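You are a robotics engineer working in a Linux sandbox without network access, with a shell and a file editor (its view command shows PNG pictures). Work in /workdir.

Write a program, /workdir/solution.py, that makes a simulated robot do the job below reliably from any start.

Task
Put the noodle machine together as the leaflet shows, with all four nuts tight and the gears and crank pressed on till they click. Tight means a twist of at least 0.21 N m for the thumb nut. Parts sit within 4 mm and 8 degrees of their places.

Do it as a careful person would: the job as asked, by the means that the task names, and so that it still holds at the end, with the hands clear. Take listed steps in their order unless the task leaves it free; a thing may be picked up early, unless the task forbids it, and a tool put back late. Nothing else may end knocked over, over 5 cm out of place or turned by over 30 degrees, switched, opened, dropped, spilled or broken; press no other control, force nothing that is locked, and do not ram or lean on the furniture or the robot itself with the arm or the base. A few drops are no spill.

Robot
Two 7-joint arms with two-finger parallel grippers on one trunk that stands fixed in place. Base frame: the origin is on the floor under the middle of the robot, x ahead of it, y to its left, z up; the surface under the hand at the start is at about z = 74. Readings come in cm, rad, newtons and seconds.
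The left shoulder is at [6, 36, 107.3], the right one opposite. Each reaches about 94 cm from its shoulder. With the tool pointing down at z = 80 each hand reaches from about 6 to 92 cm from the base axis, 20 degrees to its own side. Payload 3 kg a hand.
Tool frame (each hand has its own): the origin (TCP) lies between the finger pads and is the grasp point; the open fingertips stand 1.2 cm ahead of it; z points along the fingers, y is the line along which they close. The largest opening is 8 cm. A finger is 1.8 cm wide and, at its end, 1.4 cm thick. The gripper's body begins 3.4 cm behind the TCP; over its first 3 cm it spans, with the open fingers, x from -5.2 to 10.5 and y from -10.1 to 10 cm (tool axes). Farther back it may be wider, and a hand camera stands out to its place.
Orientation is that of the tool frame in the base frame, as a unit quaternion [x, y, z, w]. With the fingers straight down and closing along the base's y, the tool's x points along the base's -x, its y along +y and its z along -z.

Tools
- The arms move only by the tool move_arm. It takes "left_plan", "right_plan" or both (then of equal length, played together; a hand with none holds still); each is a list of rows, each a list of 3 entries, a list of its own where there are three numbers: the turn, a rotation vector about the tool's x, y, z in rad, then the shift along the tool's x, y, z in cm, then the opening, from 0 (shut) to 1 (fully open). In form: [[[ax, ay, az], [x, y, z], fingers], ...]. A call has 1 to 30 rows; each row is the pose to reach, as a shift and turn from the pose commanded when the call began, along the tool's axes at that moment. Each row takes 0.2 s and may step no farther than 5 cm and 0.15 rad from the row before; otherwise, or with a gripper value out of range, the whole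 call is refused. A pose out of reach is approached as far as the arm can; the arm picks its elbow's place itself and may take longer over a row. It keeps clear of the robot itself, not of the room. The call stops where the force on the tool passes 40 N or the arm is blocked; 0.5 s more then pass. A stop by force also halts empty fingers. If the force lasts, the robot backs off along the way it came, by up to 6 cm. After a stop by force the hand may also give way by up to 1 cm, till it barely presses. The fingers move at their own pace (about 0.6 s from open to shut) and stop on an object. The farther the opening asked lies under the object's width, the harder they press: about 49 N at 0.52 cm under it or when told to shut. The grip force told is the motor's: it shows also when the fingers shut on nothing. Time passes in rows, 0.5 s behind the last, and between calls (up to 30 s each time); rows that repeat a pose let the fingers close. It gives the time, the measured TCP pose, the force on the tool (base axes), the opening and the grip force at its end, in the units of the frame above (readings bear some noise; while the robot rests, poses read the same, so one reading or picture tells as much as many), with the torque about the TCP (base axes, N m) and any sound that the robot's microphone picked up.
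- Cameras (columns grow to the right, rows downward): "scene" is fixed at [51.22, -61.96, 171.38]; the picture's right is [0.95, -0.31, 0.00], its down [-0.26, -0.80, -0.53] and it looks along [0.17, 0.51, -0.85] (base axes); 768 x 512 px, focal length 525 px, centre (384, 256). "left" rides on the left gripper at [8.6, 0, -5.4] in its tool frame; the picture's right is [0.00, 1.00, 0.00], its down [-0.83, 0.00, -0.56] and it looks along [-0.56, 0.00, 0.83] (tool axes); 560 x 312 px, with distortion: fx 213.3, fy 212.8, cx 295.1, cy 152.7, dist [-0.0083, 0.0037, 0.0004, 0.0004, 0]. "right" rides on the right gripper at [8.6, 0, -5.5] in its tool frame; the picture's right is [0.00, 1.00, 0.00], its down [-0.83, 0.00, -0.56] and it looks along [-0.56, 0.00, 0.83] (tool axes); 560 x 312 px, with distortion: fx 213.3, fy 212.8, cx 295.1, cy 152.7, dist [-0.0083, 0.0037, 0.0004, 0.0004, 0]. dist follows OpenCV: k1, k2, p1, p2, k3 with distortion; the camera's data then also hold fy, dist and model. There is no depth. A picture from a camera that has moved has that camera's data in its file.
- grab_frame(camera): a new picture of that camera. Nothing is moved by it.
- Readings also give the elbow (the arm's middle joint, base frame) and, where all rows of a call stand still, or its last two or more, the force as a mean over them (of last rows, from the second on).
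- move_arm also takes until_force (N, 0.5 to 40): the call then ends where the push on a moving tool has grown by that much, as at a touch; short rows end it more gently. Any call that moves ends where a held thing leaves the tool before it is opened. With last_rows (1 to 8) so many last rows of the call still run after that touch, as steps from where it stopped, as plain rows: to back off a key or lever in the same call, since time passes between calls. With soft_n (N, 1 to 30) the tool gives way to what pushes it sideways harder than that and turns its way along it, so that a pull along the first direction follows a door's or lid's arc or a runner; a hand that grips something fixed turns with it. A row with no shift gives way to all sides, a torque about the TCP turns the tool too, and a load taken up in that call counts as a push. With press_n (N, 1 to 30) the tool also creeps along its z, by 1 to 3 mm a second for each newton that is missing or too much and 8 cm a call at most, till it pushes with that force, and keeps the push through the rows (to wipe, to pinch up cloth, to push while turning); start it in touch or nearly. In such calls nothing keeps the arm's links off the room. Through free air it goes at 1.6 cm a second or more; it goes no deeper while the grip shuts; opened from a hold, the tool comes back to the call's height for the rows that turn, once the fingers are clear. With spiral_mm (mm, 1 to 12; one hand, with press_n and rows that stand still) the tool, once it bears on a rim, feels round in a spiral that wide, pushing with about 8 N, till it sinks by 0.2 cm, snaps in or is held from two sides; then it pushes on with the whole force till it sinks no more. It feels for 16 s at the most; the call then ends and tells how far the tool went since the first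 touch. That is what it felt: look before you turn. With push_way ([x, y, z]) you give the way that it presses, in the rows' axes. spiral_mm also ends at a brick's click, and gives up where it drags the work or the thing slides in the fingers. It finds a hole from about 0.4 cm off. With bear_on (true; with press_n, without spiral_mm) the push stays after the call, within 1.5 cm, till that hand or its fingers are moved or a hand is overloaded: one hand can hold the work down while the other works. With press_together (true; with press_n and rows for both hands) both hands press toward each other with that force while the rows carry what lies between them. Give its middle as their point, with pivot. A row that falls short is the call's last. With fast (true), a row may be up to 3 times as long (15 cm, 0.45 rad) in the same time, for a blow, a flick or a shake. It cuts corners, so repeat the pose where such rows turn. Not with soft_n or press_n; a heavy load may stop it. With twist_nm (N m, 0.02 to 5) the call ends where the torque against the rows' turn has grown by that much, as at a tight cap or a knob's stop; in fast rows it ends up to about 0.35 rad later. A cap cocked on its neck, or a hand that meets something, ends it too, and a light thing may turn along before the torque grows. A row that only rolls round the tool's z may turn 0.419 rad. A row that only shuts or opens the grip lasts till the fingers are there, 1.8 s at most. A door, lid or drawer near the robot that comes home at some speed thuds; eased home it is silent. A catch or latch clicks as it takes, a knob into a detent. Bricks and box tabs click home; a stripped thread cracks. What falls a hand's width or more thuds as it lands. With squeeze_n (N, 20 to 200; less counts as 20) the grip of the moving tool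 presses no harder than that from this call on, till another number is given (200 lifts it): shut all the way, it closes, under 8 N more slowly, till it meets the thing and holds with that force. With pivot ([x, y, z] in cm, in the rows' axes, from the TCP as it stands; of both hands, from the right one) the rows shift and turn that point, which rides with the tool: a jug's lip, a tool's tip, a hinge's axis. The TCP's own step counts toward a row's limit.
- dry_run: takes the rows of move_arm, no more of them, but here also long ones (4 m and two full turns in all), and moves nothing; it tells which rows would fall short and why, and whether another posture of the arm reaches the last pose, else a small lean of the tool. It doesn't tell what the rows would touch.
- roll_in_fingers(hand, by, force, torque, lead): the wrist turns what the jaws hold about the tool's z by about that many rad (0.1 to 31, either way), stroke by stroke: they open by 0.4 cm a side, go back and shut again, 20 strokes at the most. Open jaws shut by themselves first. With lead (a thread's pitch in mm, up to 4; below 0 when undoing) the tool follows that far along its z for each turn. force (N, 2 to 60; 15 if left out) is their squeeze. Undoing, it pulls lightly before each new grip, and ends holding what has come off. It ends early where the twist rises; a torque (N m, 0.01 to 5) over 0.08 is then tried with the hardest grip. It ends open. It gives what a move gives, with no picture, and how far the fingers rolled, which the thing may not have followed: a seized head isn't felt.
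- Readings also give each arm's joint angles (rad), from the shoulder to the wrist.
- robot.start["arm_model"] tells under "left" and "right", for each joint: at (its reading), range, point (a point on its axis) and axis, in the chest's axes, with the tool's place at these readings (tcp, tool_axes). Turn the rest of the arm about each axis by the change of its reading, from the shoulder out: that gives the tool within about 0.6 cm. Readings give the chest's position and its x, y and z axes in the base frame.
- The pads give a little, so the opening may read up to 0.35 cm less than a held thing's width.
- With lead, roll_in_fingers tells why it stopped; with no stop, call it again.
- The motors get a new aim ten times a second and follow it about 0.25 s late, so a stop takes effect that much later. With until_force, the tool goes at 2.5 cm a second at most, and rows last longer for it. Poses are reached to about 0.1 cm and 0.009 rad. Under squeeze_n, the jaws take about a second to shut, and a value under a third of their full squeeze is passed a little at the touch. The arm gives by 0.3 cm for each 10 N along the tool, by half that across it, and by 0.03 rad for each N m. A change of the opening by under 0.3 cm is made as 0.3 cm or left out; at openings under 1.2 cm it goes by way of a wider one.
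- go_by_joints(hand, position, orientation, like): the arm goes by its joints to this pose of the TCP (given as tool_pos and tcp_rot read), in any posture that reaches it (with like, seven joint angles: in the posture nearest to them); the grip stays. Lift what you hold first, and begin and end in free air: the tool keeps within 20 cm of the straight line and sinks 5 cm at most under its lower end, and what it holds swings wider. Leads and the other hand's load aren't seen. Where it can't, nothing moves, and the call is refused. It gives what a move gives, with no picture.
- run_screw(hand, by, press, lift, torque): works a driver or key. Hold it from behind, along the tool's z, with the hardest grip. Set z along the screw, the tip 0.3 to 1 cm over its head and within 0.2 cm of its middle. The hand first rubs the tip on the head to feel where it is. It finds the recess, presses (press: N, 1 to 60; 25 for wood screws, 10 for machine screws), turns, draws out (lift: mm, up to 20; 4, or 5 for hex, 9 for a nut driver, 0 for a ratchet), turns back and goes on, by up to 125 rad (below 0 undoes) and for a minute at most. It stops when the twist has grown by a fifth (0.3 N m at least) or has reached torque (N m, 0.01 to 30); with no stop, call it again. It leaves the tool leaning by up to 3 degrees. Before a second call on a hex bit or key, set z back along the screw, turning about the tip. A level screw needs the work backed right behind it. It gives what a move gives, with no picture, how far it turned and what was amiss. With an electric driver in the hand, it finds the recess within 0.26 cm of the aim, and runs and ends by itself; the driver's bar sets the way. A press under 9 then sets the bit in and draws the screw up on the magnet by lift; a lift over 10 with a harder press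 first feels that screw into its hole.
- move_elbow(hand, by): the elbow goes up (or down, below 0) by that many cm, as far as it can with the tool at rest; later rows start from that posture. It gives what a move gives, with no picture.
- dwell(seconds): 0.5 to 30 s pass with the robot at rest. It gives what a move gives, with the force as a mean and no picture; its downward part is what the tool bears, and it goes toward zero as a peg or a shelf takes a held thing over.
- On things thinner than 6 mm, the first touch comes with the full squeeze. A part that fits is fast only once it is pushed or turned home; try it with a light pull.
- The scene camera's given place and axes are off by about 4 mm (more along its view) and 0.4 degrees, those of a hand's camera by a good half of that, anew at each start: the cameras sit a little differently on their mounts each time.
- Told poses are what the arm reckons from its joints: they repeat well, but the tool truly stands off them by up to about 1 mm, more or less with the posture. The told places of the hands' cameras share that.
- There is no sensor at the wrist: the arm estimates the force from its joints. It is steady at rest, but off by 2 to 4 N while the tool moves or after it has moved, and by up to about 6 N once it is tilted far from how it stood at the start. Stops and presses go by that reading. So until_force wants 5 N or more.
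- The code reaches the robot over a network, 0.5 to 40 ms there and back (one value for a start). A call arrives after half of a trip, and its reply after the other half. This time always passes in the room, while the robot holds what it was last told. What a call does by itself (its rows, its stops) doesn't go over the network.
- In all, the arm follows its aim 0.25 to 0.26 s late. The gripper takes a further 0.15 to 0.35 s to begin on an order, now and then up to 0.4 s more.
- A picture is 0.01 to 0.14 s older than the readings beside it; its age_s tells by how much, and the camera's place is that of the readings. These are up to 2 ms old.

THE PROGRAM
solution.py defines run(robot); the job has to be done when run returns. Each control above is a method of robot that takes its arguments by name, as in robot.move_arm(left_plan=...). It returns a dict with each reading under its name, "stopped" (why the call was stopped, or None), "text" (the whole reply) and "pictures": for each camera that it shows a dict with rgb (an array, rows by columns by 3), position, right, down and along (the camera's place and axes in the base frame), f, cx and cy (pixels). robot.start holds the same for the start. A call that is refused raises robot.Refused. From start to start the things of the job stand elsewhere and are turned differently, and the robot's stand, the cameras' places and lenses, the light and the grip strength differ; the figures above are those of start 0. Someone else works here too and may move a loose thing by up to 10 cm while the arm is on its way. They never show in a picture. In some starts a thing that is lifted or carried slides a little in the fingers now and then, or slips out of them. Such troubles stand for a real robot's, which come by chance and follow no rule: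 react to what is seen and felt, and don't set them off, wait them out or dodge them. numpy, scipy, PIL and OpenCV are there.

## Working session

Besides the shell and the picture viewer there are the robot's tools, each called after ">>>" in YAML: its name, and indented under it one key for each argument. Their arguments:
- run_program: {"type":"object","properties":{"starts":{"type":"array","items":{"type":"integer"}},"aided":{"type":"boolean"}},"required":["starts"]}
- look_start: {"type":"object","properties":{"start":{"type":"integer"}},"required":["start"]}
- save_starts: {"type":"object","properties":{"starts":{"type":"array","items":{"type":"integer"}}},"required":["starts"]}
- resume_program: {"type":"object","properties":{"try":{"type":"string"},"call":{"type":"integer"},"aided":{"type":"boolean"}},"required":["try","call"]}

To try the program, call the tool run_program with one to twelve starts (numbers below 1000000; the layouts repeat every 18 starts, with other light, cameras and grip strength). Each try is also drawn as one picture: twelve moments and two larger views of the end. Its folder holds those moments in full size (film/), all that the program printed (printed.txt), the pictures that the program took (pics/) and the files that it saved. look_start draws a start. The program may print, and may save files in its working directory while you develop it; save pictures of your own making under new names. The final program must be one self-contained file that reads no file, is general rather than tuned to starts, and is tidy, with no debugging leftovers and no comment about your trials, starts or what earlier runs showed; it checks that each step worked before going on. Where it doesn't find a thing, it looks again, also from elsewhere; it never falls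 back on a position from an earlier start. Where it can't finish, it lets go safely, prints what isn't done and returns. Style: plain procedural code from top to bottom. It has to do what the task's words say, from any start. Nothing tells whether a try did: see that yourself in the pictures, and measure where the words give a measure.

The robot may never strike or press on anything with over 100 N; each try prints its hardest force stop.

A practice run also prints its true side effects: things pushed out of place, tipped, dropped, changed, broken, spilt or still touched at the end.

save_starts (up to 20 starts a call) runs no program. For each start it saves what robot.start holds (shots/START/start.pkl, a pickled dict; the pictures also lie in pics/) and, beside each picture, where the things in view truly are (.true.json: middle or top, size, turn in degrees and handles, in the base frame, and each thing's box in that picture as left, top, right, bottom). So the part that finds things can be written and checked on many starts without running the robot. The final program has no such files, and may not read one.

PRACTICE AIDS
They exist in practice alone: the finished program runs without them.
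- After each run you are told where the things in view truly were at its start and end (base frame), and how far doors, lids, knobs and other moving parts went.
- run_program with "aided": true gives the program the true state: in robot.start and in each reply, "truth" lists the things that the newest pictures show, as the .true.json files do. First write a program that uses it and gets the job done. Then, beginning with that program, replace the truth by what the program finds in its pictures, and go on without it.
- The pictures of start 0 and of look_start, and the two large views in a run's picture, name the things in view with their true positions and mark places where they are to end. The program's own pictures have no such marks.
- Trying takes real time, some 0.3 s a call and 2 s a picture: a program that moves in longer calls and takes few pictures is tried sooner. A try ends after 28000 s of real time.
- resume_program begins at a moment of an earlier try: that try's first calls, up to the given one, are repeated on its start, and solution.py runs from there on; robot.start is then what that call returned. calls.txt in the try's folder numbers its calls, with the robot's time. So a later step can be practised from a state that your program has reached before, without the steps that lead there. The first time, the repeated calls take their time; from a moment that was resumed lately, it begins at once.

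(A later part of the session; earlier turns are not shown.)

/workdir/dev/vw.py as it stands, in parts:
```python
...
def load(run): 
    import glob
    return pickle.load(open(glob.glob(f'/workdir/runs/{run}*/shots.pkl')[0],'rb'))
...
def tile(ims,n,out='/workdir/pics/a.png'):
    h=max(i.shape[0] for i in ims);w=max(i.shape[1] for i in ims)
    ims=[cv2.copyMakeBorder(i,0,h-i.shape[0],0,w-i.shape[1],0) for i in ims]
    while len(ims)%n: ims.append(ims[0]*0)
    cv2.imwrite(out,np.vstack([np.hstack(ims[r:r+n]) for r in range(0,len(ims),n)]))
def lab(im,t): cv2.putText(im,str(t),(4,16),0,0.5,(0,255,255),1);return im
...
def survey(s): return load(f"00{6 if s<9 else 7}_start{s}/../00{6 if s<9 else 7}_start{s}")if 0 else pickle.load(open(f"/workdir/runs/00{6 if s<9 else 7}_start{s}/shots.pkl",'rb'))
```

```bash
cd /workdir/dev && for f in fitdim.py f_frame.py f_all.py f_parts.py e4.py kin.py; do echo "#### $f"; cat $f; done
```

```text
#### fitdim.py
from geo import *
from vw import load,tile,lab,bgr,survey
def mkpic(c,key='',id=0):
    p=dict(c);p['img']=c['rgb'].astype(np.float32);p['key']=key+c['cam'][0];p['id']=f'v{key}_{id}'
    Rm=np.c_[c['right'],c['down'],c['along']];u,_,v=np.linalg.svd(Rm)
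    p['T']=pose(c['position'],u@v);p['mask']=finger_mask(c['rgb'].shape,c.get('width',8));p['toolT']=pose(*c['tool']);return p
MK=('tx','ty','tz','rx','ry','rz')
class Rec(dict):
    def __init__(s,d): super().__init__(d);s.used=set()
    def __getitem__(s,k): s.used.add(k);return super().get(k,0.)
def campose(pic,P,intool=False):
    h=pic['key'];T=pic['T']@small_move(np.array([P[h+k] for k in MK])*[1,1,1,.01,.01,.01])
    if not intool: T[:3,3]+=[P[pic['id']+k] for k in 'xyz']
    return T
def run(items,P,sig,reaches=(5,4,3,2.5,2,2,1.5,1.5),show=None,P0=None):
    """items: (pic, shapefn(P), posefn(P) or None for the tool)"""
    keys=list(sig);P0=dict(P if P0 is None else P0);P=dict(P);ix={k:i for i,k in enumerate(keys)}
    for k in keys: P.setdefault(k,0.);P0.setdefault(k,0.)
    def geom(it,P):
        pic,fn,pf=it;C=inverse(campose(pic,P,pf is None))@(pic['toolT'] if pf is None else pf(P))
        q=dict(pic);h=pic['key'];q['f']=pic['f']*(1+P[h+'f']/100);q['fy']=pic['fy']*(1+P[h+'f']/100);q['cx']=pic['cx']+P[h+'cx'];q['cy']=pic['cy']+P[h+'cy']
        return C,q
    for reach in reaches:
        shapes={};obs=[];blocks=[]
        for _,fn,_ in items:
            if fn in shapes: continue
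            R=Rec(P);s=fn(R);shapes[fn]=(s,{k:fn(Rec({**P,k:P[k]+1e-4})) for k in R.used if k in ix})
        for it in items:
            shape,ds=shapes[it[1]];R=Rec(P);C,q=geom(it,R);eye=inverse(C)[:3,3];e=outline(shape,eye);uv=pixels(q,apply(C,e[:,:3]))
            t=pixels(q,apply(C,e[:,:3]+0.01*e[:,3:]))-uv;ln=np.linalg.norm(t,axis=1)/0.01;t=unit(t)
            ok=(uv[:,0]>5)&(uv[:,0]<554)&(uv[:,1]>5)&(uv[:,1]<306)&(apply(C,e[:,:3])[:,2]>3)&(ln>2)
            ok&=~hidden(e[:,:3],eye,shape['solids'],-0.03)
            if it[2] is not None: ok&=sample(q['mask'],uv)==0
            n,o,s=find_edges(q['img'],uv,t,reach);ok2=ok&(s>5);tg=uv+n*o[:,None]
            obs.append((ok2,n,tg,np.minimum(s/20,1),ok,uv));J={}
            for k in R.used:
                if k in ix:
                    C2,q2=geom(it,Rec({**P,k:P[k]+1e-4}));J[k]=((pixels(q2,apply(C2,e[:,:3]))-uv)*n).sum(1)[ok2]/1e-4
            for k,s2 in ds.items():
                e2=outline(s2,eye) if s2.get('flanks')!=[] and any(not all(np.array_equal(x,y) for x,y in zip(a,b)) for a,b in zip(s2.get('flanks',()),shape.get('flanks',()))) else np.vstack([s2['edges'],e[len(s2['edges']):]])
                J[k]=J.get(k,0)+((pixels(q,apply(C,e2[:,:3]))-uv)*n).sum(1)[ok2]/1e-4
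            if J: blocks.append((np.array([ix[k] for k in J]),np.array(list(J.values())).T,-o[ok2],np.minimum(s/20,1)[ok2]))
        L=np.array([1/sig[k]**2 for k in keys]);x0=np.array([P[k]-P0[k] for k in keys]);dx=np.zeros(len(keys))
        for _ in range(6):
            H=np.diag(L);g=L*x0
            for i,J,r,w0 in blocks:
                w=w0/(1+((r+J@dx[i])/(0.25*reach))**2);H[np.ix_(i,i)]+=J.T@(J*w[:,None]);g[i]+=J.T@(w*r)
            dx=-np.linalg.solve(H,g)
        for k,d in zip(keys,dx): P[k]+=d
    sd=np.sqrt(np.diag(np.linalg.inv(H)));r=np.concatenate([b[2] for b in blocks])
    if show is not None:
        print('n',len(r),'median',np.median(np.abs(r)).round(3))
        print(' '.join(f'{k}={P[k]:.3f}({sd[ix[k]]:.2f})' for k in show if k in ix))
    return P,obs
def draw(items,obs,s=2,crop=True,pad=12):
    ims={}
    for it,(ok,n,tg,w,vis,uv) in zip(items,obs):
        pic=it[0]
        if id(pic) not in ims: ims[id(pic)]=(cv2.resize(bgr(pic),None,fx=s,fy=s,interpolation=cv2.INTER_CUBIC),[])
        im,bb=ims[id(pic)]
        for p,g,t in zip(uv[vis],ok[vis],tg[vis]):
            cv2.circle(im,tuple(((p+.5)*s-.5).round().astype(int)),1,(0,0,255) if not g else (0,255,0) if np.linalg.norm(p-t)<.6 else (255,0,255),-1);bb.append(p)
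    out=[]
    for im,bb in ims.values():
        if crop and len(bb):
            lo=np.maximum(np.min(bb,0)-pad,0)*s;hi=(np.max(bb,0)+pad)*s;im=im[int(lo[1]):int(hi[1]),int(lo[0]):int(hi[0])]
        out.append(im)
    return out
def mountsig(key):
    return {key+k:(.25 if k[0]=='t' else .45) for k in MK}
#### f_frame.py
from fitdim import *
import pickle

def frame(P):
    g=lambda k:P[k]
    yi,yo,zt,zs,xe,sw,ch=g('yi'),g('yo'),g('zt'),g('zs'),g('xe'),g('sw'),0.25
    xs=[g('s1'),g('s2'),g('s3'),g('s4')];E=[];Sd=[];F=[]
    for s in(-1,1):
        Sd.append(box(-g('xf'),xe,s*yi,s*yo,0,zs))
        ends=[-g('xf')]+[x+k*sw for x in xs for k in(-1,1)]+[xe]
        for a,b in zip(ends[::2],ends[1::2]):
            Sd.append(box(a,b,s*yi,s*yo,zs-.1,zt))
            for y in(yi,yo):
                for x in(a,b): E.append(line((x,s*y,zs),(x,s*y,zt-ch),n=8))
            for y in (yi+g('cy'),yo-g('cy')): E.append(line((a+ch,s*y,zt),(b-ch,s*y,zt),n=6))
        for x in xs:
            for y in(yi,yo): E.append(line((x-sw,s*y,zs),(x+sw,s*y,zs),n=2))
        for x in(-g('xf'),xe): E.append(line((x,s*yo,1.5),(x,s*yo,zs),n=10))
        for x in(-g('sx'),g('sx')):
            F.append(rod(2,x,s*g('sy'),zt+.2,13.6,g('sr'))+(8,));E.append(ring(2,x,s*g('sy'),g('sz'),g('sr2'),8));Sd.append(rod(2,x,s*g('sy'),zt,g('sz')-.1,g('sr')))
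        F.append(rod(2,g('px'),s*g('py'),g('bz'),g('pz')-.2,g('pr'))+(3,));E.append(ring(2,g('px'),s*g('py'),g('pz'),g('pr2'),10))
        E.append(line((g('b0'),s*g('by'),g('bz')),(g('b1'),s*g('by'),g('bz')),n=6))
        E.append(line((g('a0')+.5,s*g('ay'),.5),(g('a1')-.5,s*g('ay'),.5),n=30))
    E.append(line((g('b1'),-g('by'),g('bz')),(g('b1'),g('by'),g('bz')),n=20))
    E.append(line((g('b0'),-g('by'),g('bz')),(g('b0'),g('by'),g('bz')),n=20))
    E.append(line((g('a0'),-g('ay'),.5),(g('a0'),g('ay'),.5),n=20))
    E.append(line((g('a1'),-g('ay'),.5),(g('a1'),g('ay'),.5),n=20))
    Sd+=[box(g('b0'),g('b1'),-g('by'),g('by'),0,g('bz')),box(-10.8,-9.8,-yi,yi,0,4),box(g('a0'),g('a1'),-g('ay'),g('ay'),0,.5)]
    return dict(edges=np.vstack(E),solids=Sd,flanks=F)
P=dict(X=69.7,Y=-3.1,A=0,yi=6.85,yo=8.1,zt=10.9,zs=6.9,xe=10.8,xf=10.8,sw=.62,s1=-6.5,s2=-2.8,s3=1.75,s4=6.3,cy=0.1,sx=9.3,sy=7.5,sr=.3,sr2=.25,sz=14.1,px=12.6,py=3.45,pr=.3,pr2=.25,pz=11.4,bz=10,b0=11.3,b1=14.3,by=5.4,a0=-11.7,a1=15,ay=9.4)
#### f_all.py
from f_frame import *
PF={k:v for k,v in pickle.load(open('P005.pkl','rb')).items() if k in P and k not in 'XYA'}

def finger(P):
    E=[];a,zt,z0=P['fa'],P['fzt'],P['fz0']
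    for s in(-1,1):
        E+=[line((a,s*4.2,zt),(a,s*5.3,zt),n=6),line((a,s*P['fyb'],z0),(a,s*P['fyb'],zt),n=6),line((a,s*P['fyo'],z0+.1),(a,s*P['fyo'],zt),n=6),
            line((-P['fa2'],s*4.05,z0),(-P['fa2'],s*4.75,z0),n=4),line((-a,s*P['fyc'],z0),(a,s*P['fyc'],z0),n=6),
            line((a,s*P['f1'],-.3),(a,s*P['f2'],-1.5),n=8),line((-a,s*P['f3'],-.3),(-a,s*P['f4'],-1.5),n=8)]
    return dict(edges=np.vstack(E),solids=[],flanks=[])
PG=dict(fa=.9,fzt=1.21,fz0=-.26,fyb=4.82,fyo=5.36,fa2=.9,fyc=4.78,f1=5.44,f2=6.28,f3=4.8,f4=5.33)
NOM={'r':np.array([8.565,0,-5.40]),'l':np.array([8.585,0,-5.50])}
RN=np.array([[0,-.8271,-.5621],[1,0,0],[0,-.5621,.8271]]);RN/=np.linalg.norm(RN,axis=0)
def mk(c,key,i,mode='cam'):
    c=dict(c,cx=c['cx']-.5,cy=c['cy']-.5,f=c['f']*.9965,fy=c['fy']*.9965);p=mkpic(c,key,i);N=pose(NOM[c['cam'][0]],RN);Tt=p['T']@inverse(N)
    if mode=='tool': Tt[:3,3]=c['tool'][0];p['T']=Tt@N
    p['toolT']=Tt;return p
def fpose(k): return lambda P: flat_pose(P[k+'X'],P[k+'Y'],TABLE,P[k+'A'])
if __name__=='__main__':
    import sys
    mode=sys.argv[1]
    PF.update({k:v for k,v in pickle.load(open('Pall_cam.pkl','rb')).items() if k in PF or k in PG});P={**PG,**PF};items=[];sig={};ALL={}
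    for s in range(18):
        k=f's{s}';pics=[mk(c,k,i,mode) for i,c in enumerate(survey(s))]
        fi=[(pics[i],finger,None) for i in(1,2,7,10,11,16)];fp=fpose(k);fr=[(pics[i],frame,fp) for i in(3,4,5,6,7,8,12,13,14,15,16,17)]
        sg={**mountsig(k+'l'),**mountsig(k+'r')}
        Q,_=run(fi,P,sg,(10,8,6,4,3))
        # coarse frame: green silhouette
        best=None;c=pics[3];r,g,b=c['img'].transpose(2,0,1);gm=((g>1.15*r)&(g>b)).astype(np.float32);gm=cv2.GaussianBlur(gm,(0,0),1.5)
        XX,YY=np.meshgrid(np.arange(60,80,.25),np.arange(-12,14,.25));e=frame(Rec(P))['edges'][::3,:3];C=inverse(campose(c,Rec(Q)))
        gx=np.hypot(cv2.Sobel(gm,-1,1,0),cv2.Sobel(gm,-1,0,1))
        sc=sample(gx,pixels(c,apply(C,e[None]+np.c_[XX.ravel(),YY.ravel(),np.full(XX.size,74)][:,None]))).sum(1);j=sc.argmax()
        Q[k+'X'],Q[k+'Y'],Q[k+'A']=XX.ravel()[j],YY.ravel()[j],0;sg.update({k+'X':1,k+'Y':1,k+'A':3})
        Q,o=run(fi+fr,Q,sg,(6,4,3,2),P0={**Q,**{m:0 for m in sg if m[-2:] in MK}})
        P.update(Q);sig.update(sg);items+=fi+fr
        for it in fr:
            for a in 'xyz': sig[it[0]['id']+a]=.03
    dims=[k for k in dict.fromkeys(list(PF)+list(PG)) if k!='fa']
    sig.update({k:.3 for k in dims})
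    P,obs=run(items,P,sig,(2.5,2,2,1.5,1.5),show=dims,P0={k:v for k,v in P.items() if k[-2:] not in MK})
    print('view offs rms',np.std([P[k] for k in sig if k[0]=='v']))
    print(np.array([[P[f's{s}{k}'] for k in 'XYA'] for s in range(18)]).T.round(2))
    for h in 'lr': print(h,[(round(np.mean([P[f's{s}{h}{k}'] for s in range(18)]),3),round(np.std([P[f's{s}{h}{k}'] for s in range(18)]),3)) for k in MK])
    pickle.dump(P,open(f'Pall_{mode}.pkl','wb'))
#### f_parts.py
from f_all import *
PA=pickle.load(open('Pall_tool.pkl','rb'));sh=load('005');pics=[mk(c,'s0',100+i,'tool') for i,c in enumerate(sh)]+[mk(c,'s0',i,'tool') for i,c in enumerate(survey(0))]
def rect(x,y,z,nx,ny): return [line((-x,s*y,z),(x,s*y,z),n=nx) for s in(-1,1)]+[line((s*x,-y,z),(s*x,y,z),n=ny) for s in(-1,1)]
def keeper(k):
    def f(P):
        L,w,h=P[k+'L'],P['kw'],P['kh'];E=rect(L,w,h,14,5)
        for s in(-1,1):
            E.append(line((-L,s*w,P['ks']),(L,s*w,P['ks']),n=10))
            for t in(-1,1):
                for u in (-1,1): E.append(line((t*P[k+'l']+u*P['klx'],s*P['kly'],0),(t*P[k+'l']+u*P['klx'],s*P['kly'],2),n=4))
        return dict(edges=np.vstack(E),solids=[box(-L,L,-w,w,P['ks'],h)]+[box(t*P[k+'l']-P['klx'],t*P[k+'l']+P['klx'],-P['kly'],P['kly'],0,3) for t in(-1,1)],flanks=[])
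    return f
def nut(P): return dict(edges=np.vstack([ring(2,0,0,P['nh'],P['nr'],32),ring(2,0,0,P['nh2'],P['nb'],12)]),solids=[],flanks=[])
def gear(k):
    return lambda P: dict(edges=np.vstack([ring(2,0,0,P[k+'h'],P[k+'r'],24),ring(2,0,0,P[k+'h'],P[k+'b'],16),ring(2,0,0,P[k+'d'],P[k+'R'],48)]),solids=[rod(2,0,0,0,P[k+'h'],P[k+'r'])],flanks=[rod(2,0,0,1,2,P[k+'r'])+(4,)])
def crank(P):
    E=[ring(2,0,0,P['ch'],P['cr'],24),ring(2,0,0,P['ch'],P['cb'],16)]+[line((1.2,s*P['cw'],z),(P['cl'],s*P['cw'],z),n=8) for s in(-1,1) for z in(0.05,P['ct'])]+[line((P['cl'],-.6,P['ct']),(P['cl'],.6,P['ct']),n=3)]
    return dict(edges=np.vstack(E),solids=[rod(2,0,0,0,P['ch'],P['cr']),box(0,P['cl'],-P['cw'],P['cw'],0,P['ct']),rod(2,P['cx'],0,0,6,P['cg'])],flanks=[rod(2,0,0,.2,1.6,P['cr'])+(4,),rod(2,P['cx'],0,3.0,5.3,P['cg'])+(6,)])
def chute(P):
    a,b,h,t=P['ua'],P['ub'],P['uh'],P['ut'];E=[]
    for s in(-1,1):
        E+=[ring(2,P['ux'],s*P['uy'],t,P['ur'],12),line((s*a,-5.6,t),(s*a,5.6,t),n=20),line((-a,s*b,h),(a,s*b,h),n=12),line((-a,s*P['ui'],h),(a,s*P['ui'],h),n=12)]
        E+=[line((u*a,s*b,.3),(u*a,s*b,h),n=5) for u in(-1,1)]
    return dict(edges=np.vstack(E),solids=[box(-a,a,-b,b,0,t)]+[box(-a,a,s*b,s*P['ui'],0,h) for s in(-1,1)],flanks=[])
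def strap(P):
    return dict(edges=np.vstack(rect(P['tL'],P['tw'],P['th'],30,4)+rect(P['tL'],P['tw'],P['tb'],30,4)+[ring(2,s*P['tx'],0,P['th'],P['tr'],12) for s in(-1,1)]),solids=[box(-P['tL'],P['tL'],-P['tw'],P['tw'],P['tb'],P['th'])],flanks=[])
def roller(k):
    def f(P):
        z,R,L,r,a,b=P[k+'z'],P[k+'R'],P[k+'L'],P['ra'],P[k+'a'],P[k+'b']
        return dict(edges=np.vstack([ring(1,0,z,s*L,R,32) for s in(-1,1)]+[ring(1,0,z,-a,r,12),ring(1,0,z,b,r,12)]),solids=[rod(1,0,z,-L,L,R),rod(1,0,z,-a,b,r)],flanks=[rod(1,0,z,-L,L,R)+(24,),rod(1,0,z,-a+.2,-L,r)+(8,),rod(1,0,z,L,b-.2,r)+(5,)])
    return f
D=dict(gL=2.85,lL=3.3,kw=1.05,kh=3.6,ks=2.1,gl=1.85,ll=2.3,klx=.6,kly=.65,nh=1.55,nh2=1.5,nr=1.38,nb=.3,sh=2,sr=1,sb=.62,sd=.7,sR=1.7,bh=2.2,br=1.,bb=.62,bd=.7,bR=2.2,
 ch=1.7,cr=1.05,cb=.62,cw=.7,cl=5.8,ct=.6,cx=5.0,cg=.85,ua=3.6,ub=6,uh=2.4,ut=.25,ux=0,uy=3.5,ur=.45,ui=5.75,tL=10.6,tw=.9,th=2,tb=1.2,tx=9.3,tr=.4,
 Gz=2.6,GR=1.8,GL=6.7,Ga=10.8,Gb=8.6,Sz=3,SR=2.2,SL=6.7,Sa=10.8,Sb=8.6,Dz=3,DR=2.2,DL=6.7,Da=13,Db=8.6,ra=.6)
kg,kl,gs,gb,rG,rS,rD=keeper('g'),keeper('l'),gear('s'),gear('b'),roller('G'),roller('S'),roller('D')
R_=[7,8,9,10,11,12,13,14,15,16,24,25,26];L_=[17,18,19,20,21,33,34,35]
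objs=[(kg,60.7,-18.1,12,[7,8,24,25]),(kg,59.4,-30.1,0,[7,13,24,25]),(kl,57,-26,5,[7,24,25]),(kl,57.2,-34.3,-4,[7,8,13,14,24,25]),
(nut,67.6,-17.4,0,[9,10,24,25]),(nut,72.5,-30.6,0,[9,10,11,24,25]),(nut,68.3,-25.8,0,[8,9,10,11,24,25]),(nut,72,-43.1,0,[11,13,24,25]),
(gs,74.3,-24.8,0,[7,9,10,11,25,26]),(gs,74.3,-18.55,0,[7,9,10,25,26]),(gb,81.9,-48.56,0,[12,24,26]),(gb,76.2,-37.03,0,[9,10,11,12,26]),
(crank,58.43,-38.6,-84,[13,14,24,25]),(chute,89.9,-28.1,23,[15,16,24,26]),(strap,87.45,22.05,88.5,[19,20,21,35,33]),
(rG,58.05,29,4,[17,33,34]),(rG,64.85,29.5,4,[17,18,33,34]),(rS,71.65,29.9,4,[17,18,19,34,35]),(rD,78.35,30.4,4,[19,20,34,35])]
P={k:v for k,v in PA.items() if k[:3] in('s0l','s0r') or k[:4]=='vs0_'};P.update(D);items=[];sig={}
for j,(fn,x,y,a,ids) in enumerate(objs):
    k=f'o{j}';P.update({k+'X':x,k+'Y':y,k+'A':a});sig.update({k+'X':.2,k+'Y':.2,k+'A':3});fp=fpose(k);items+=[(pics[i],fn,fp) for i in ids]
sig.update({k:.2 for k in D})
P,obs=run(items,P,sig,(6,5,4,3,3,2))
for i in range(24):
    for a in 'xyz': sig[pics[i]['id']+a]=.03
P,obs=run(items,P,sig,(2,2,1.5,1.5),show=list(D))
print([(round(P[f'o{j}X'],2),round(P[f'o{j}Y'],2),round(P[f'o{j}A'],1)) for j in range(len(objs))])
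sel=[i for i,it in enumerate(items) if any(it[0] is pics[j] for j in(8,10,14,16,17,20))]
tile(draw([items[i] for i in sel],[obs[i] for i in sel],3),3)
#### e4.py
def run(robot):
    init(robot)
    def v(h,p,R,tag):
        move(h,p,R,hold=2,verbose=False); snap(h,tag)
    def w(h,T,d,R,tag):
        look_at(h,T,d,R,hold=2,verbose=False); snap(h,tag)
    move('left',[55,40,108],DOWN,verbose=False)
    for h,s in (('right',-1),('left',1)):
        v(h,[66,28*s,104],Ry(15)@DOWN,'high')
        v(h,[64,28*s,92],Ry(15)@DOWN,'near')
        v(h,[78,28*s,92],Ry(5)@DOWN,'far')
        v(h,[66,4*s,104],Ry(15)@DOWN,'fr0')
        w(h,[68,0,82],22,Ry(-15)@DOWN,'fr1')
        w(h,[67,0,82],21,Ry(30)@DOWN,'fr2')
        w(h,[69,0,82],22,Rz(-s*90)@Ry(20)@DOWN,'fr3')
        w(h,[69,0,82],24,Rz(-s*90)@Ry(-15)@DOWN,'fr4')
        move(h,[66,4*s,100],DOWN,verbose=False)
        w(h,[67,0,82],22,Rz(s*70)@Ry(15)@DOWN,'fr5')
        move(h,[55,40*s,108],DOWN,verbose=False)
    dump()
#### kin.py
import numpy as np,pickle
from scipy.spatial.transform import Rotation as Rot
from scipy.optimize import least_squares
st=pickle.load(open('/workdir/shots/0/start.pkl','rb'))
M=st['arm_model']; CH=np.array(st['chest position'])
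DOWN = np.diag([-1.0, 1.0, -1.0])
def Rz(d): return Rot.from_euler('z', d, degrees=True).as_matrix()
def Ry(d): return Rot.from_euler('y', d, degrees=True).as_matrix()
def Rx(d): return Rot.from_euler('x', d, degrees=True).as_matrix()
def fk(h,q,pts=False):
    m=M[h];R=np.eye(3);t=np.zeros(3);P=[]
    for i in range(7):
        a=np.array(m['axis'][i]);a/=np.linalg.norm(a);p=np.array(m['point'][i])
        P.append(R@p+t+CH)
        Ri=Rot.from_rotvec(a*(q[i]-m['at'][i])).as_matrix()
        t=t+R@(p-Ri@p);R=R@Ri
    if pts: return np.array(P)
    return R@np.array(m['tcp'])+t+CH,R@np.array(m['tool_axes']).T
def ik(h,p,R,q0=None,w=0.02):
    m=M[h];q0=np.array(m['at']) if q0 is None else np.array(q0);lo,hi=np.array(m['range']).T
    def f(q):
        a,b=fk(h,q);return np.r_[a-p,30*Rot.from_matrix(b.T@R).as_rotvec(),w*(q-q0)]
    r=least_squares(f,np.clip(q0,lo+1e-3,hi-1e-3),bounds=(lo,hi))
    return r.x,np.linalg.norm(r.fun[:6])
if __name__=='__main__':
    for h in ('left','right'):
        print(fk(h,np.zeros(7),True).round(2),fk(h,np.zeros(7)))
    R=Ry(-90)@DOWN@Rz(180)
    for x in range(86,100,2):
        for yaw in (20,):
            print(x,ik('right',np.array([x,-10,88]),Rz(yaw)@R,[0.3,1,0,1,0,2.5,-3]))
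```

View /workdir/start0/pics/000_scene.png

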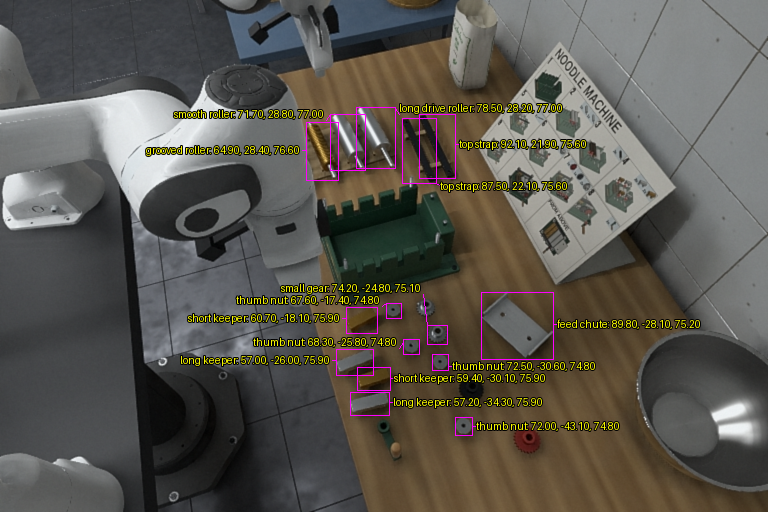

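```bash
cd /workdir/dev && python3 vw.py 006_start0 "[0,1,2,9,10,11]" 1 3 && cat ../shots/0/pics/000_scene.true.json | head -c 1500; ls ../shots/0 ../shots/0/pics ../runs/019_start0; cat ../runs/019_start0/log.txt | cut -c1-260
```

```text
{"time_s": 0.0, "things": [{"name": "grooved roller", "centre": [58.1, 27.9, 76.6], "size": [3.6, 3.6, 19.4], "yaw": 4.0, "tilt": 90, "foot_top_z": [74.7, 78.5]}, {"name": "grooved roller", "centre": [64.9, 28.4, 76.6], "size": [3.6, 3.6, 19.4], "yaw": 4.0, "tilt": 90, "foot_top_z": [74.7, 78.5], "box": [306, 122, 338, 180]}, {"name": "smooth roller", "centre": [71.7, 28.8, 77.0], "size": [4.4, 4.4, 19.4], "yaw": 4.0, "tilt": 90, "foot_top_z": [74.7, 79.3], "box": [330, 114, 365, 170]}, {"name": "long drive roller", "centre": [78.5, 28.2, 77.0], "size": [4.4, 4.4, 21.6], "yaw": 4.0, "tilt": 90, "foot_top_z": [74.7, 79.3], "box": [356, 107, 395, 168]}, {"name": "short keeper", "centre": [60.7, -18.1, 75.9], "size": [2.1, 5.7, 3.7], "yaw": -78.0, "tilt": 0, "foot_top_z": [74.0, 77.7], "box": [346, 307, 377, 333]}, {"name": "short keeper", "centre": [59.4, -30.1, 75.9], "size": [2.1, 5.7, 3.7], "yaw": -90.0, "tilt": 0, "foot_top_z": [74.0, 77.7], "box": [357, 367, 390, 390]}, {"name": "long keeper", "centre": [57.0, -26.0, 75.9], "size": [2.1, 6.6, 3.7], "yaw": -85.0, "tilt": 0, "foot_top_z": [74.0, 77.7], "box": [336, 349, 373, 375]}, {"name": "long keeper", "centre": [57.2, -34.3, 75.9], "size": [2.1, 6.6, 3.7], "yaw": -94.0, "tilt": 0, "foot_top_z": [74.0, 77.7], "box": [350, 392, 389, 415]}, {"name": "top strap", "centre": [87.5, 22.1, 75.6], "size": [21.2, 1.8, 0.8], "yaw": -92.0, "tilt": 0, "foot_top_z": [75.2, 76.0], "box": [402, 118, 436, 183]}, {"name": "top strap", "ce../runs/019_start0:
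calls.txt
film
film.png
log.txt
pics
printed.txt
shots.pkl
solution.py

../shots/0:
pics
start.pkl

../shots/0/pics:
000_left.json
000_left.png
000_left.true.json
000_right.json
000_right.png
000_right.true.json
000_scene.json
000_scene.png
000_scene.true.json
[6] grip r [ 72.55 -30.6   75.69]  F [2.9, 0.9, 0.0] M [-0.15, 0.3, -0.08] w 2.75 22.7 t 236.7 
[11] above r [ 60.28 -10.52  90.32] err [-0.02 -0.01 -0.03] [ 0.12 -0.11 -0.03] F [-0.2, 0.7, -2.0] M [-0.11, -0.11, -0.14] w 2.74 22.5 t 246.5 
[-0.274, 0.496, 0.749, 2.014, -0.466, 0.805, -2.482]
[12] in r [ 60.34 -10.53  89.59] err [ 0.04 -0.02  1.24] [ 0.12 -0.11 -0.03] F [-0.1, 0.2, 0.8] M [-0.07, 0.01, -0.07] w 2.74 22.3 t 248.2 stopped in row 6 (right hand): TOUCH
  seat 1.24
[14] fwd r [ 60.36 -10.54  89.58]  F [1.1, 1.1, -2.6] M [-0.08, 0.1, -0.07] w 2.74 22.3 t 251.2 
  seat 1.23
[17] regrip r [ 60.4  -10.5   89.55]  F [-0.7, -1.5, -0.2] M [0.08, -0.1, -0.15] w 2.74 22.5 t 257.5 
[19] fwd r [ 60.29 -10.4   89.49]  F [-1.2, 5.3, 0.0] M [-0.2, 0.14, -0.15] w 2.74 23.1 t 262.1 
  seat 1.14
[22] regrip r [ 60.29 -10.51  89.51]  F [-0.5, 0.6, -1.2] M [-0.1, 0.11, -0.09] w 2.74 23.1 t 268.3 
[24] fwd r [ 60.3  -10.49  89.4 ]  F [-2.8, -0.2, -1.0] M [-0.05, 0.18, 0.01] w 2.74 22.5 t 271.2 
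  seat 1.05
[27] regrip r [ 60.35 -10.51  89.38]  F [-0.3, 0.8, -1.0] M [-0.18, -0.03, -0.09] w 2.74 21.3 t 277.4 
[29] fwd r [ 60.3  -10.45  89.31]  F [-3.7, 0.7, -1.2] M [-0.15, -0.14, -0.13] w 2.74 21.9 t 280.7 
  seat 0.96
[32] regrip r [ 60.35 -10.49  89.3 ]  F [-0.3, 1.1, -0.3] M [-0.12, 0.02, -0.13] w 2.74 23.0 t 286.7 
[34] fwd r [ 60.26 -10.47  89.24]  F [-4.1, 0.3, -0.3] M [-0.1, -0.11, -0.11] w 2.74 22.9 t 291.7 
  seat 0.89
[37] regrip r [ 60.33 -10.49  89.2 ]  F [-0.9, 0.5, -1.7] M [-0.12, -0.06, -0.18] w 2.74 22.3 t 297.6 
[39] fwd r [ 60.29 -10.5   89.13]  F [-4.1, 0.7, -1.3] M [-0.09, -0.01, -0.07] w 2.74 23.0 t 302.6 
  seat 0.78
[42] regrip r [ 60.31 -10.5   89.13]  F [0.2, 0.0, -0.8] M [-0.09, 0.04, 0.03] w 2.74 22.5 t 308.8 
[44] fwd r [ 60.28 -10.48  89.05]  F [-5.1, 1.7, 0.1] M [0.01, -0.19, -0.11] w 2.74 22.7 t 311.7 
  seat 0.7
[47] regrip r [ 60.32 -10.51  89.06]  F [0.1, 0.8, -0.6] M [-0.12, 0.11, -0.08] w 2.74 22.4 t 318.3 
[49] roll 0.3 r [ 60.3  -10.47  88.86]  F [0.3, 2.2, -0.6] M [-0.3, -0.02, -0.14] w 4.3 0.0 t 379.4 fingers rolled: 11.641 | strokes: 7 | stopped: the twist at the wrist rose to the torque asked for
  seat 0.51
[51] roll 0.3 r [ 60.28 -10.48  88.82]  F [0.9, 0.6, -1.2] M [-0.11, 0.18, -0.02] w 4.27 0.0 t 439.5 fingers rolled: 10.716 | strokes: 6 | stopped: the twist at the wrist rose to the torque asked for
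  seat 0.47
[53] open r [ 60.28 -10.48  88.82]  F [1.0, 0.6, -1.2] M [-0.12, 0.19, -0.02] w 4.27 0.1 t 440.7 
   truth thumb nut [60.3, -10.5, 87.5] -74.0 0
   truth thumb nut [68.3, -25.8, 74.8] -107.0 0
   truth thumb nut [72.0, -43.1, 74.8] -83.0 0
[59] grip r [ 72.07 -43.01  75.58]  F [0.5, 1.5, 0.1] M [-0.22, 0.08, 0.0] w 2.74 21.9 t 448.9 
[64] above r [ 78.91 -10.43  90.34] err [-0.01  0.1  -0.01] [0.23 0.01 0.08] F [-0.4, 1.5, -1.4] M [-0.27, -0.05, 0.01] w 2.7 24.3 t 458.8 
[0.143, 0.948, 0.321, 1.08, -0.279, 1.152, -2.779]
[65] in r [ 78.92 -10.47  89.62] err [-0.    0.06  1.27] [0.23 0.01 0.08] F [0.9, -1.0, 0.3] M [-0.06, 0.12, 0.01] w 2.68 23.2 t 460.6 stopped in row 7 (right hand): TOUCH
  seat 1.27
[67] fwd r [ 78.88 -10.48  89.64]  F [-0.2, 0.7, 1.9] M [0.08, -0.01, -0.04] w 2.68 23.3 t 463.6 
  seat 1.29
[70] regrip r [ 78.93 -10.49  89.51]  F [-0.3, 1.3, -0.2] M [-0.25, -0.08, 0.0] w 2.68 23.9 t 469.8 
[72] fwd r [ 78.94 -10.47  89.55]  F [1.1, 0.8, 2.2] M [-0.09, 0.03, -0.06] w 2.68 23.0 t 472.7 
  seat 1.2
[75] regrip r [ 78.88 -10.43  89.42]  F [0.7, -0.9, -0.5] M [-0.04, 0.08, -0.04] w 2.68 23.9 t 478.9 
[77] fwd r [ 78.89 -10.5   89.49]  F [-0.2, 0.9, 1.1] M [-0.11, -0.09, -0.04] w 2.68 23.7 t 481.9 
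  seat 1.14
[80] regrip r [ 78.91 -10.44  89.36]  F [-1.2, 1.2, -1.5] M [-0.24, 0.0, -0.09] w 2.68 23.7 t 488.4 
[82] fwd r [ 78.93 -10.42  89.41]  F [2.8, -1.2, 2.9] M [0.09, 0.28, -0.02] w 2.68 24.4 t 492.2 
  seat 1.06
[85] regrip r [ 78.91 -10.45  89.32]  F [-0.3, -0.4, -0.5] M [-0.03, 0.02, -0.02] w 2.68 23.8 t 498.2 
[87] fwd r [ 78.93 -10.51  89.34]  F [3.1, -0.6, 2.6] M [-0.06, 0.18, 0.0] w 2.68 23.5 t 501.2 
  seat 0.99
[90] regrip r [ 78.89 -10.5   89.26]  F [-1.3, 1.0, -0.4] M [-0.16, -0.07, -0.03] w 2.66 23.8 t 507.8 
[92] fwd r [ 78.91 -10.48  89.3 ]  F [0.0, 1.4, 2.9] M [-0.17, -0.01, -0.04] w 2.66 23.9 t 510.8 
  seat 0.95
[95] regrip r [ 78.92 -10.45  89.15]  F [-0.7, 0.9, 0.0] M [-0.24, -0.03, -0.08] w 2.7 24.4 t 517.4 
[97] fwd r [ 78.92 -10.44  89.2 ]  F [-0.8, 2.4, 1.9] M [-0.2, 0.09, -0.06] w 2.7 24.5 t 521.1 
  seat 0.85
[100] regrip r [ 78.85 -10.5   89.01]  F [-0.6, -1.1, 0.1] M [-0.07, 0.05, -0.04] w 2.7 24.3 t 527.3 
[102] roll 0.3 r [ 79.01 -10.45  89.38]  F [0.6, 1.9, -1.7] M [-0.27, 0.15, 0.06] w 4.18 0.0 t 571.6 fingers rolled: 12.008 | strokes: 5
  seat 1.03
[104] roll 0.45 r [ 79.02 -10.41  89.36]  F [0.4, 0.3, -2.2] M [-0.02, 0.08, -0.03] w 4.18 0.0 t 624.8 fingers rolled: 12.008 | strokes: 6
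  seat 1.01
[106] roll 0.6 r [ 79.05 -10.43  89.33]  F [-0.3, -0.7, -2.1] M [-0.02, 0.03, -0.06] w 4.18 0.0 t 668.1 fingers rolled: 12.008 | strokes: 5
  seat 0.98
[108] roll 0.9 r [ 79.06 -10.55  89.33]  F [0.8, 1.1, -2.1] M [-0.22, 0.12, -0.05] w 4.19 0.1 t 719.8 fingers rolled: 12.008 | strokes: 5
  seat 0.98
[110] roll 1.3 r [ 79.09 -10.48  89.38]  F [-1.0, -0.2, 0.0] M [-0.04, -0.05, -0.02] w 4.18 0.1 t 771.5 fingers rolled: 12.008 | strokes: 5
  seat 1.03
[112] open r [ 79.09 -10.48  89.39]  F [-1.0, -0.2, 0.1] M [-0.04, -0.04, -0.02] w 4.18 0.0 t 772.6 
   truth thumb nut [67.6, -17.4, 74.8] -80.0 0
   truth thumb nut [60.3, -10.5, 87.5] -73.0 0
   truth thumb nut [68.3, -25.8, 74.8] -107.0 0
   truth thumb nut [78.7, -10.5, 88.9] -179.0 5
```

View /workdir/pics/a.png

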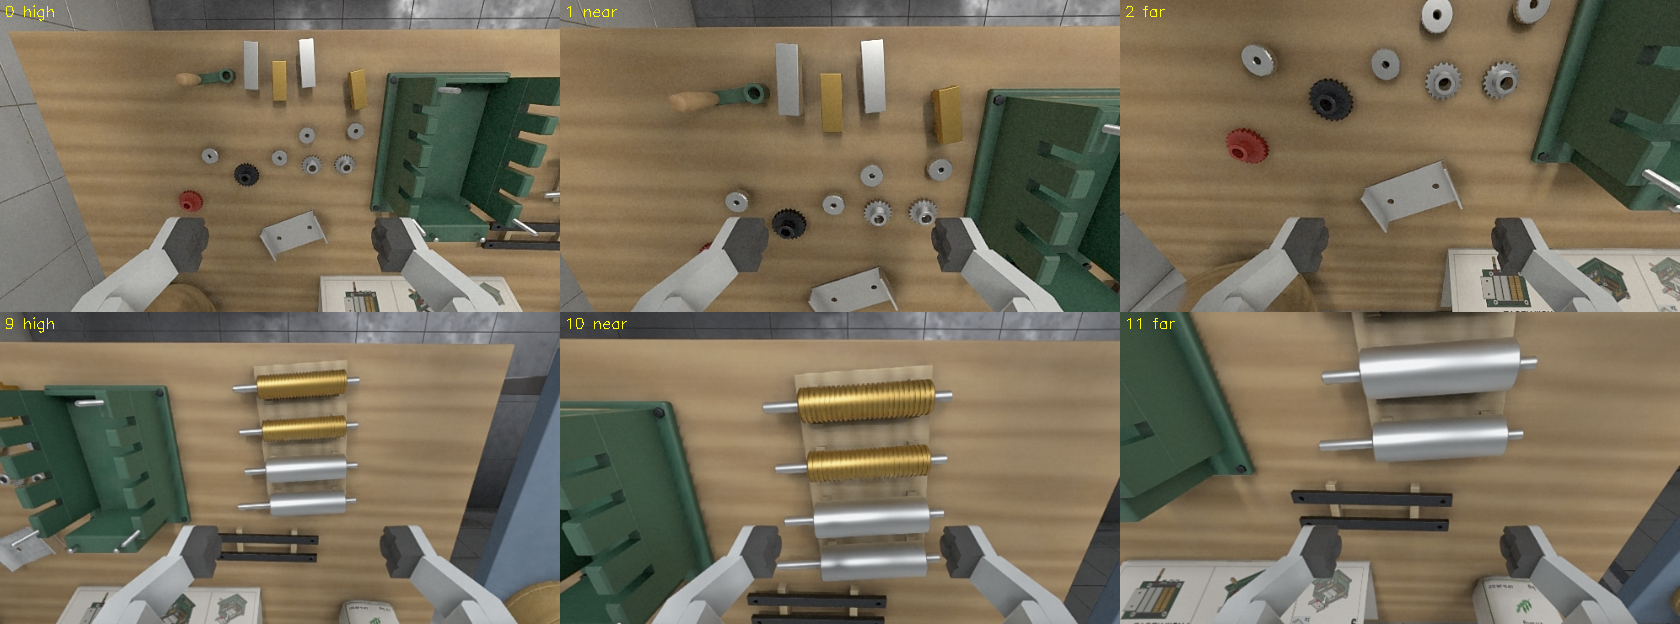

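```bash
cd /workdir/dev && python3 -c "
from vw import *
ims=[]
for s in range(18):
    c=survey(s)[0];ims.append(lab(c['rgb'][10:290,90:470,::-1].copy(),s))
tile(ims,5)
st=pickle.load(open('../shots/3/start.pkl','rb'));print(st.keys());print(st['text'][:1500])
P=pickle.load(open('Pall_tool.pkl','rb'));print([(round(P[f's{s}X'],2),round(P[f's{s}Y'],2),round(P[f's{s}A'],2)) for s in range(18)])
print(survey(0)[0].keys())
"
```

```text
dict_keys(['stopped', 'text', 'clock', 'left_tool_pos', 'left_tcp_rot', 'left_ft_force', 'left_moment', 'left_grip_width', 'left_finger_force', 'left_joint angles', 'left_elbow', 'right_tool_pos', 'right_tcp_rot', 'right_ft_force', 'right_moment', 'right_grip_width', 'right_finger_force', 'right_joint angles', 'right_elbow', 'chest position', 'chest axes', 'pictures', 'arm_model'])
clock: 0.0
left_tool_pos: [56.44, 23.44, 114.09]
left_tcp_rot: [0.001, 1.0, 0.0, 0.0]
left_ft_force: [0.0, 0.0, 0.0]
left_moment: [0.0, 0.0, 0.0]
left_grip_width: 8.0
left_finger_force: 0.1
left_joint angles: [0.127, -0.127, 0.11, 2.033, 0.016, 1.236, 0.232]
left_elbow: [10.0, 34.62, 139.71]
right_tool_pos: [63.91, -25.97, 108.43]
right_tcp_rot: [-0.001, 1.0, 0.0, 0.0]
right_ft_force: [0.0, 0.0, 0.0]
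right_moment: [0.0, 0.0, 0.0]
right_grip_width: 8.0
right_finger_force: 0.1
right_joint angles: [0.084, 0.112, 0.091, 1.894, -0.01, 1.136, 0.178]
right_elbow: [17.59, -34.3, 137.81]
chest position: [-0.01, -0.01, 107.3]
chest axes: [[1.0, -0.0004, 0.0], [0.0004, 1.0, 0.0], [0.0, 0.0, 1.0]]
[(np.float64(69.62), np.float64(-3.03), np.float64(-0.04)), (np.float64(69.64), np.float64(-3.02), np.float64(-0.06)), (np.float64(69.62), np.float64(-3.04), np.float64(-0.08)), (np.float64(69.58), np.float64(-2.97), np.float64(-0.09)), (np.float64(69.64), np.float64(-3.01), np.float64(-0.08)), (np.float64(69.62), np.float64(-3.04), np.float64(-0.11)), (np.float64(69.63), np.float64(-3.01), np.float64(-0.04)), (np.float64(69.61), np.float64(-3.07), np.float64(-0.1)), (np.float64(69.6), np.float64(-3.05), np.float64(-0.09)), (np.float64(69.61), np.float64(-3.04), np.float64(-0.13)), (np.float64(69.63), np.float64(6.89), np.float64(0.13)), (np.float64(69.64), np.float64(-2.97), np.float64(-0.03)), (np.float64(69.59), np.float64(-3.01), np.float64(0.0)), (np.float64(69.63), np.float64(-3.03), np.float64(-0.09)), (np.float64(69.59), np.float64(-3.03), np.float64(-0.14)), (np.float64(69.59), np.float64(-3.02), np.float64(-0.1)), (np.float64(69.64), np.float64(-3.01), np.float64(-0.05)), (np.float64(69.61), np.float64(-3.01), np.float64(-0.03))]
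dict_keys(['position', 'right', 'down', 'along', 'f', 'cx', 'cy', 'fy', 'dist', 'model', 'age_s', 'rgb', 'tag', 'cam', 'truth', 'tool'])
```

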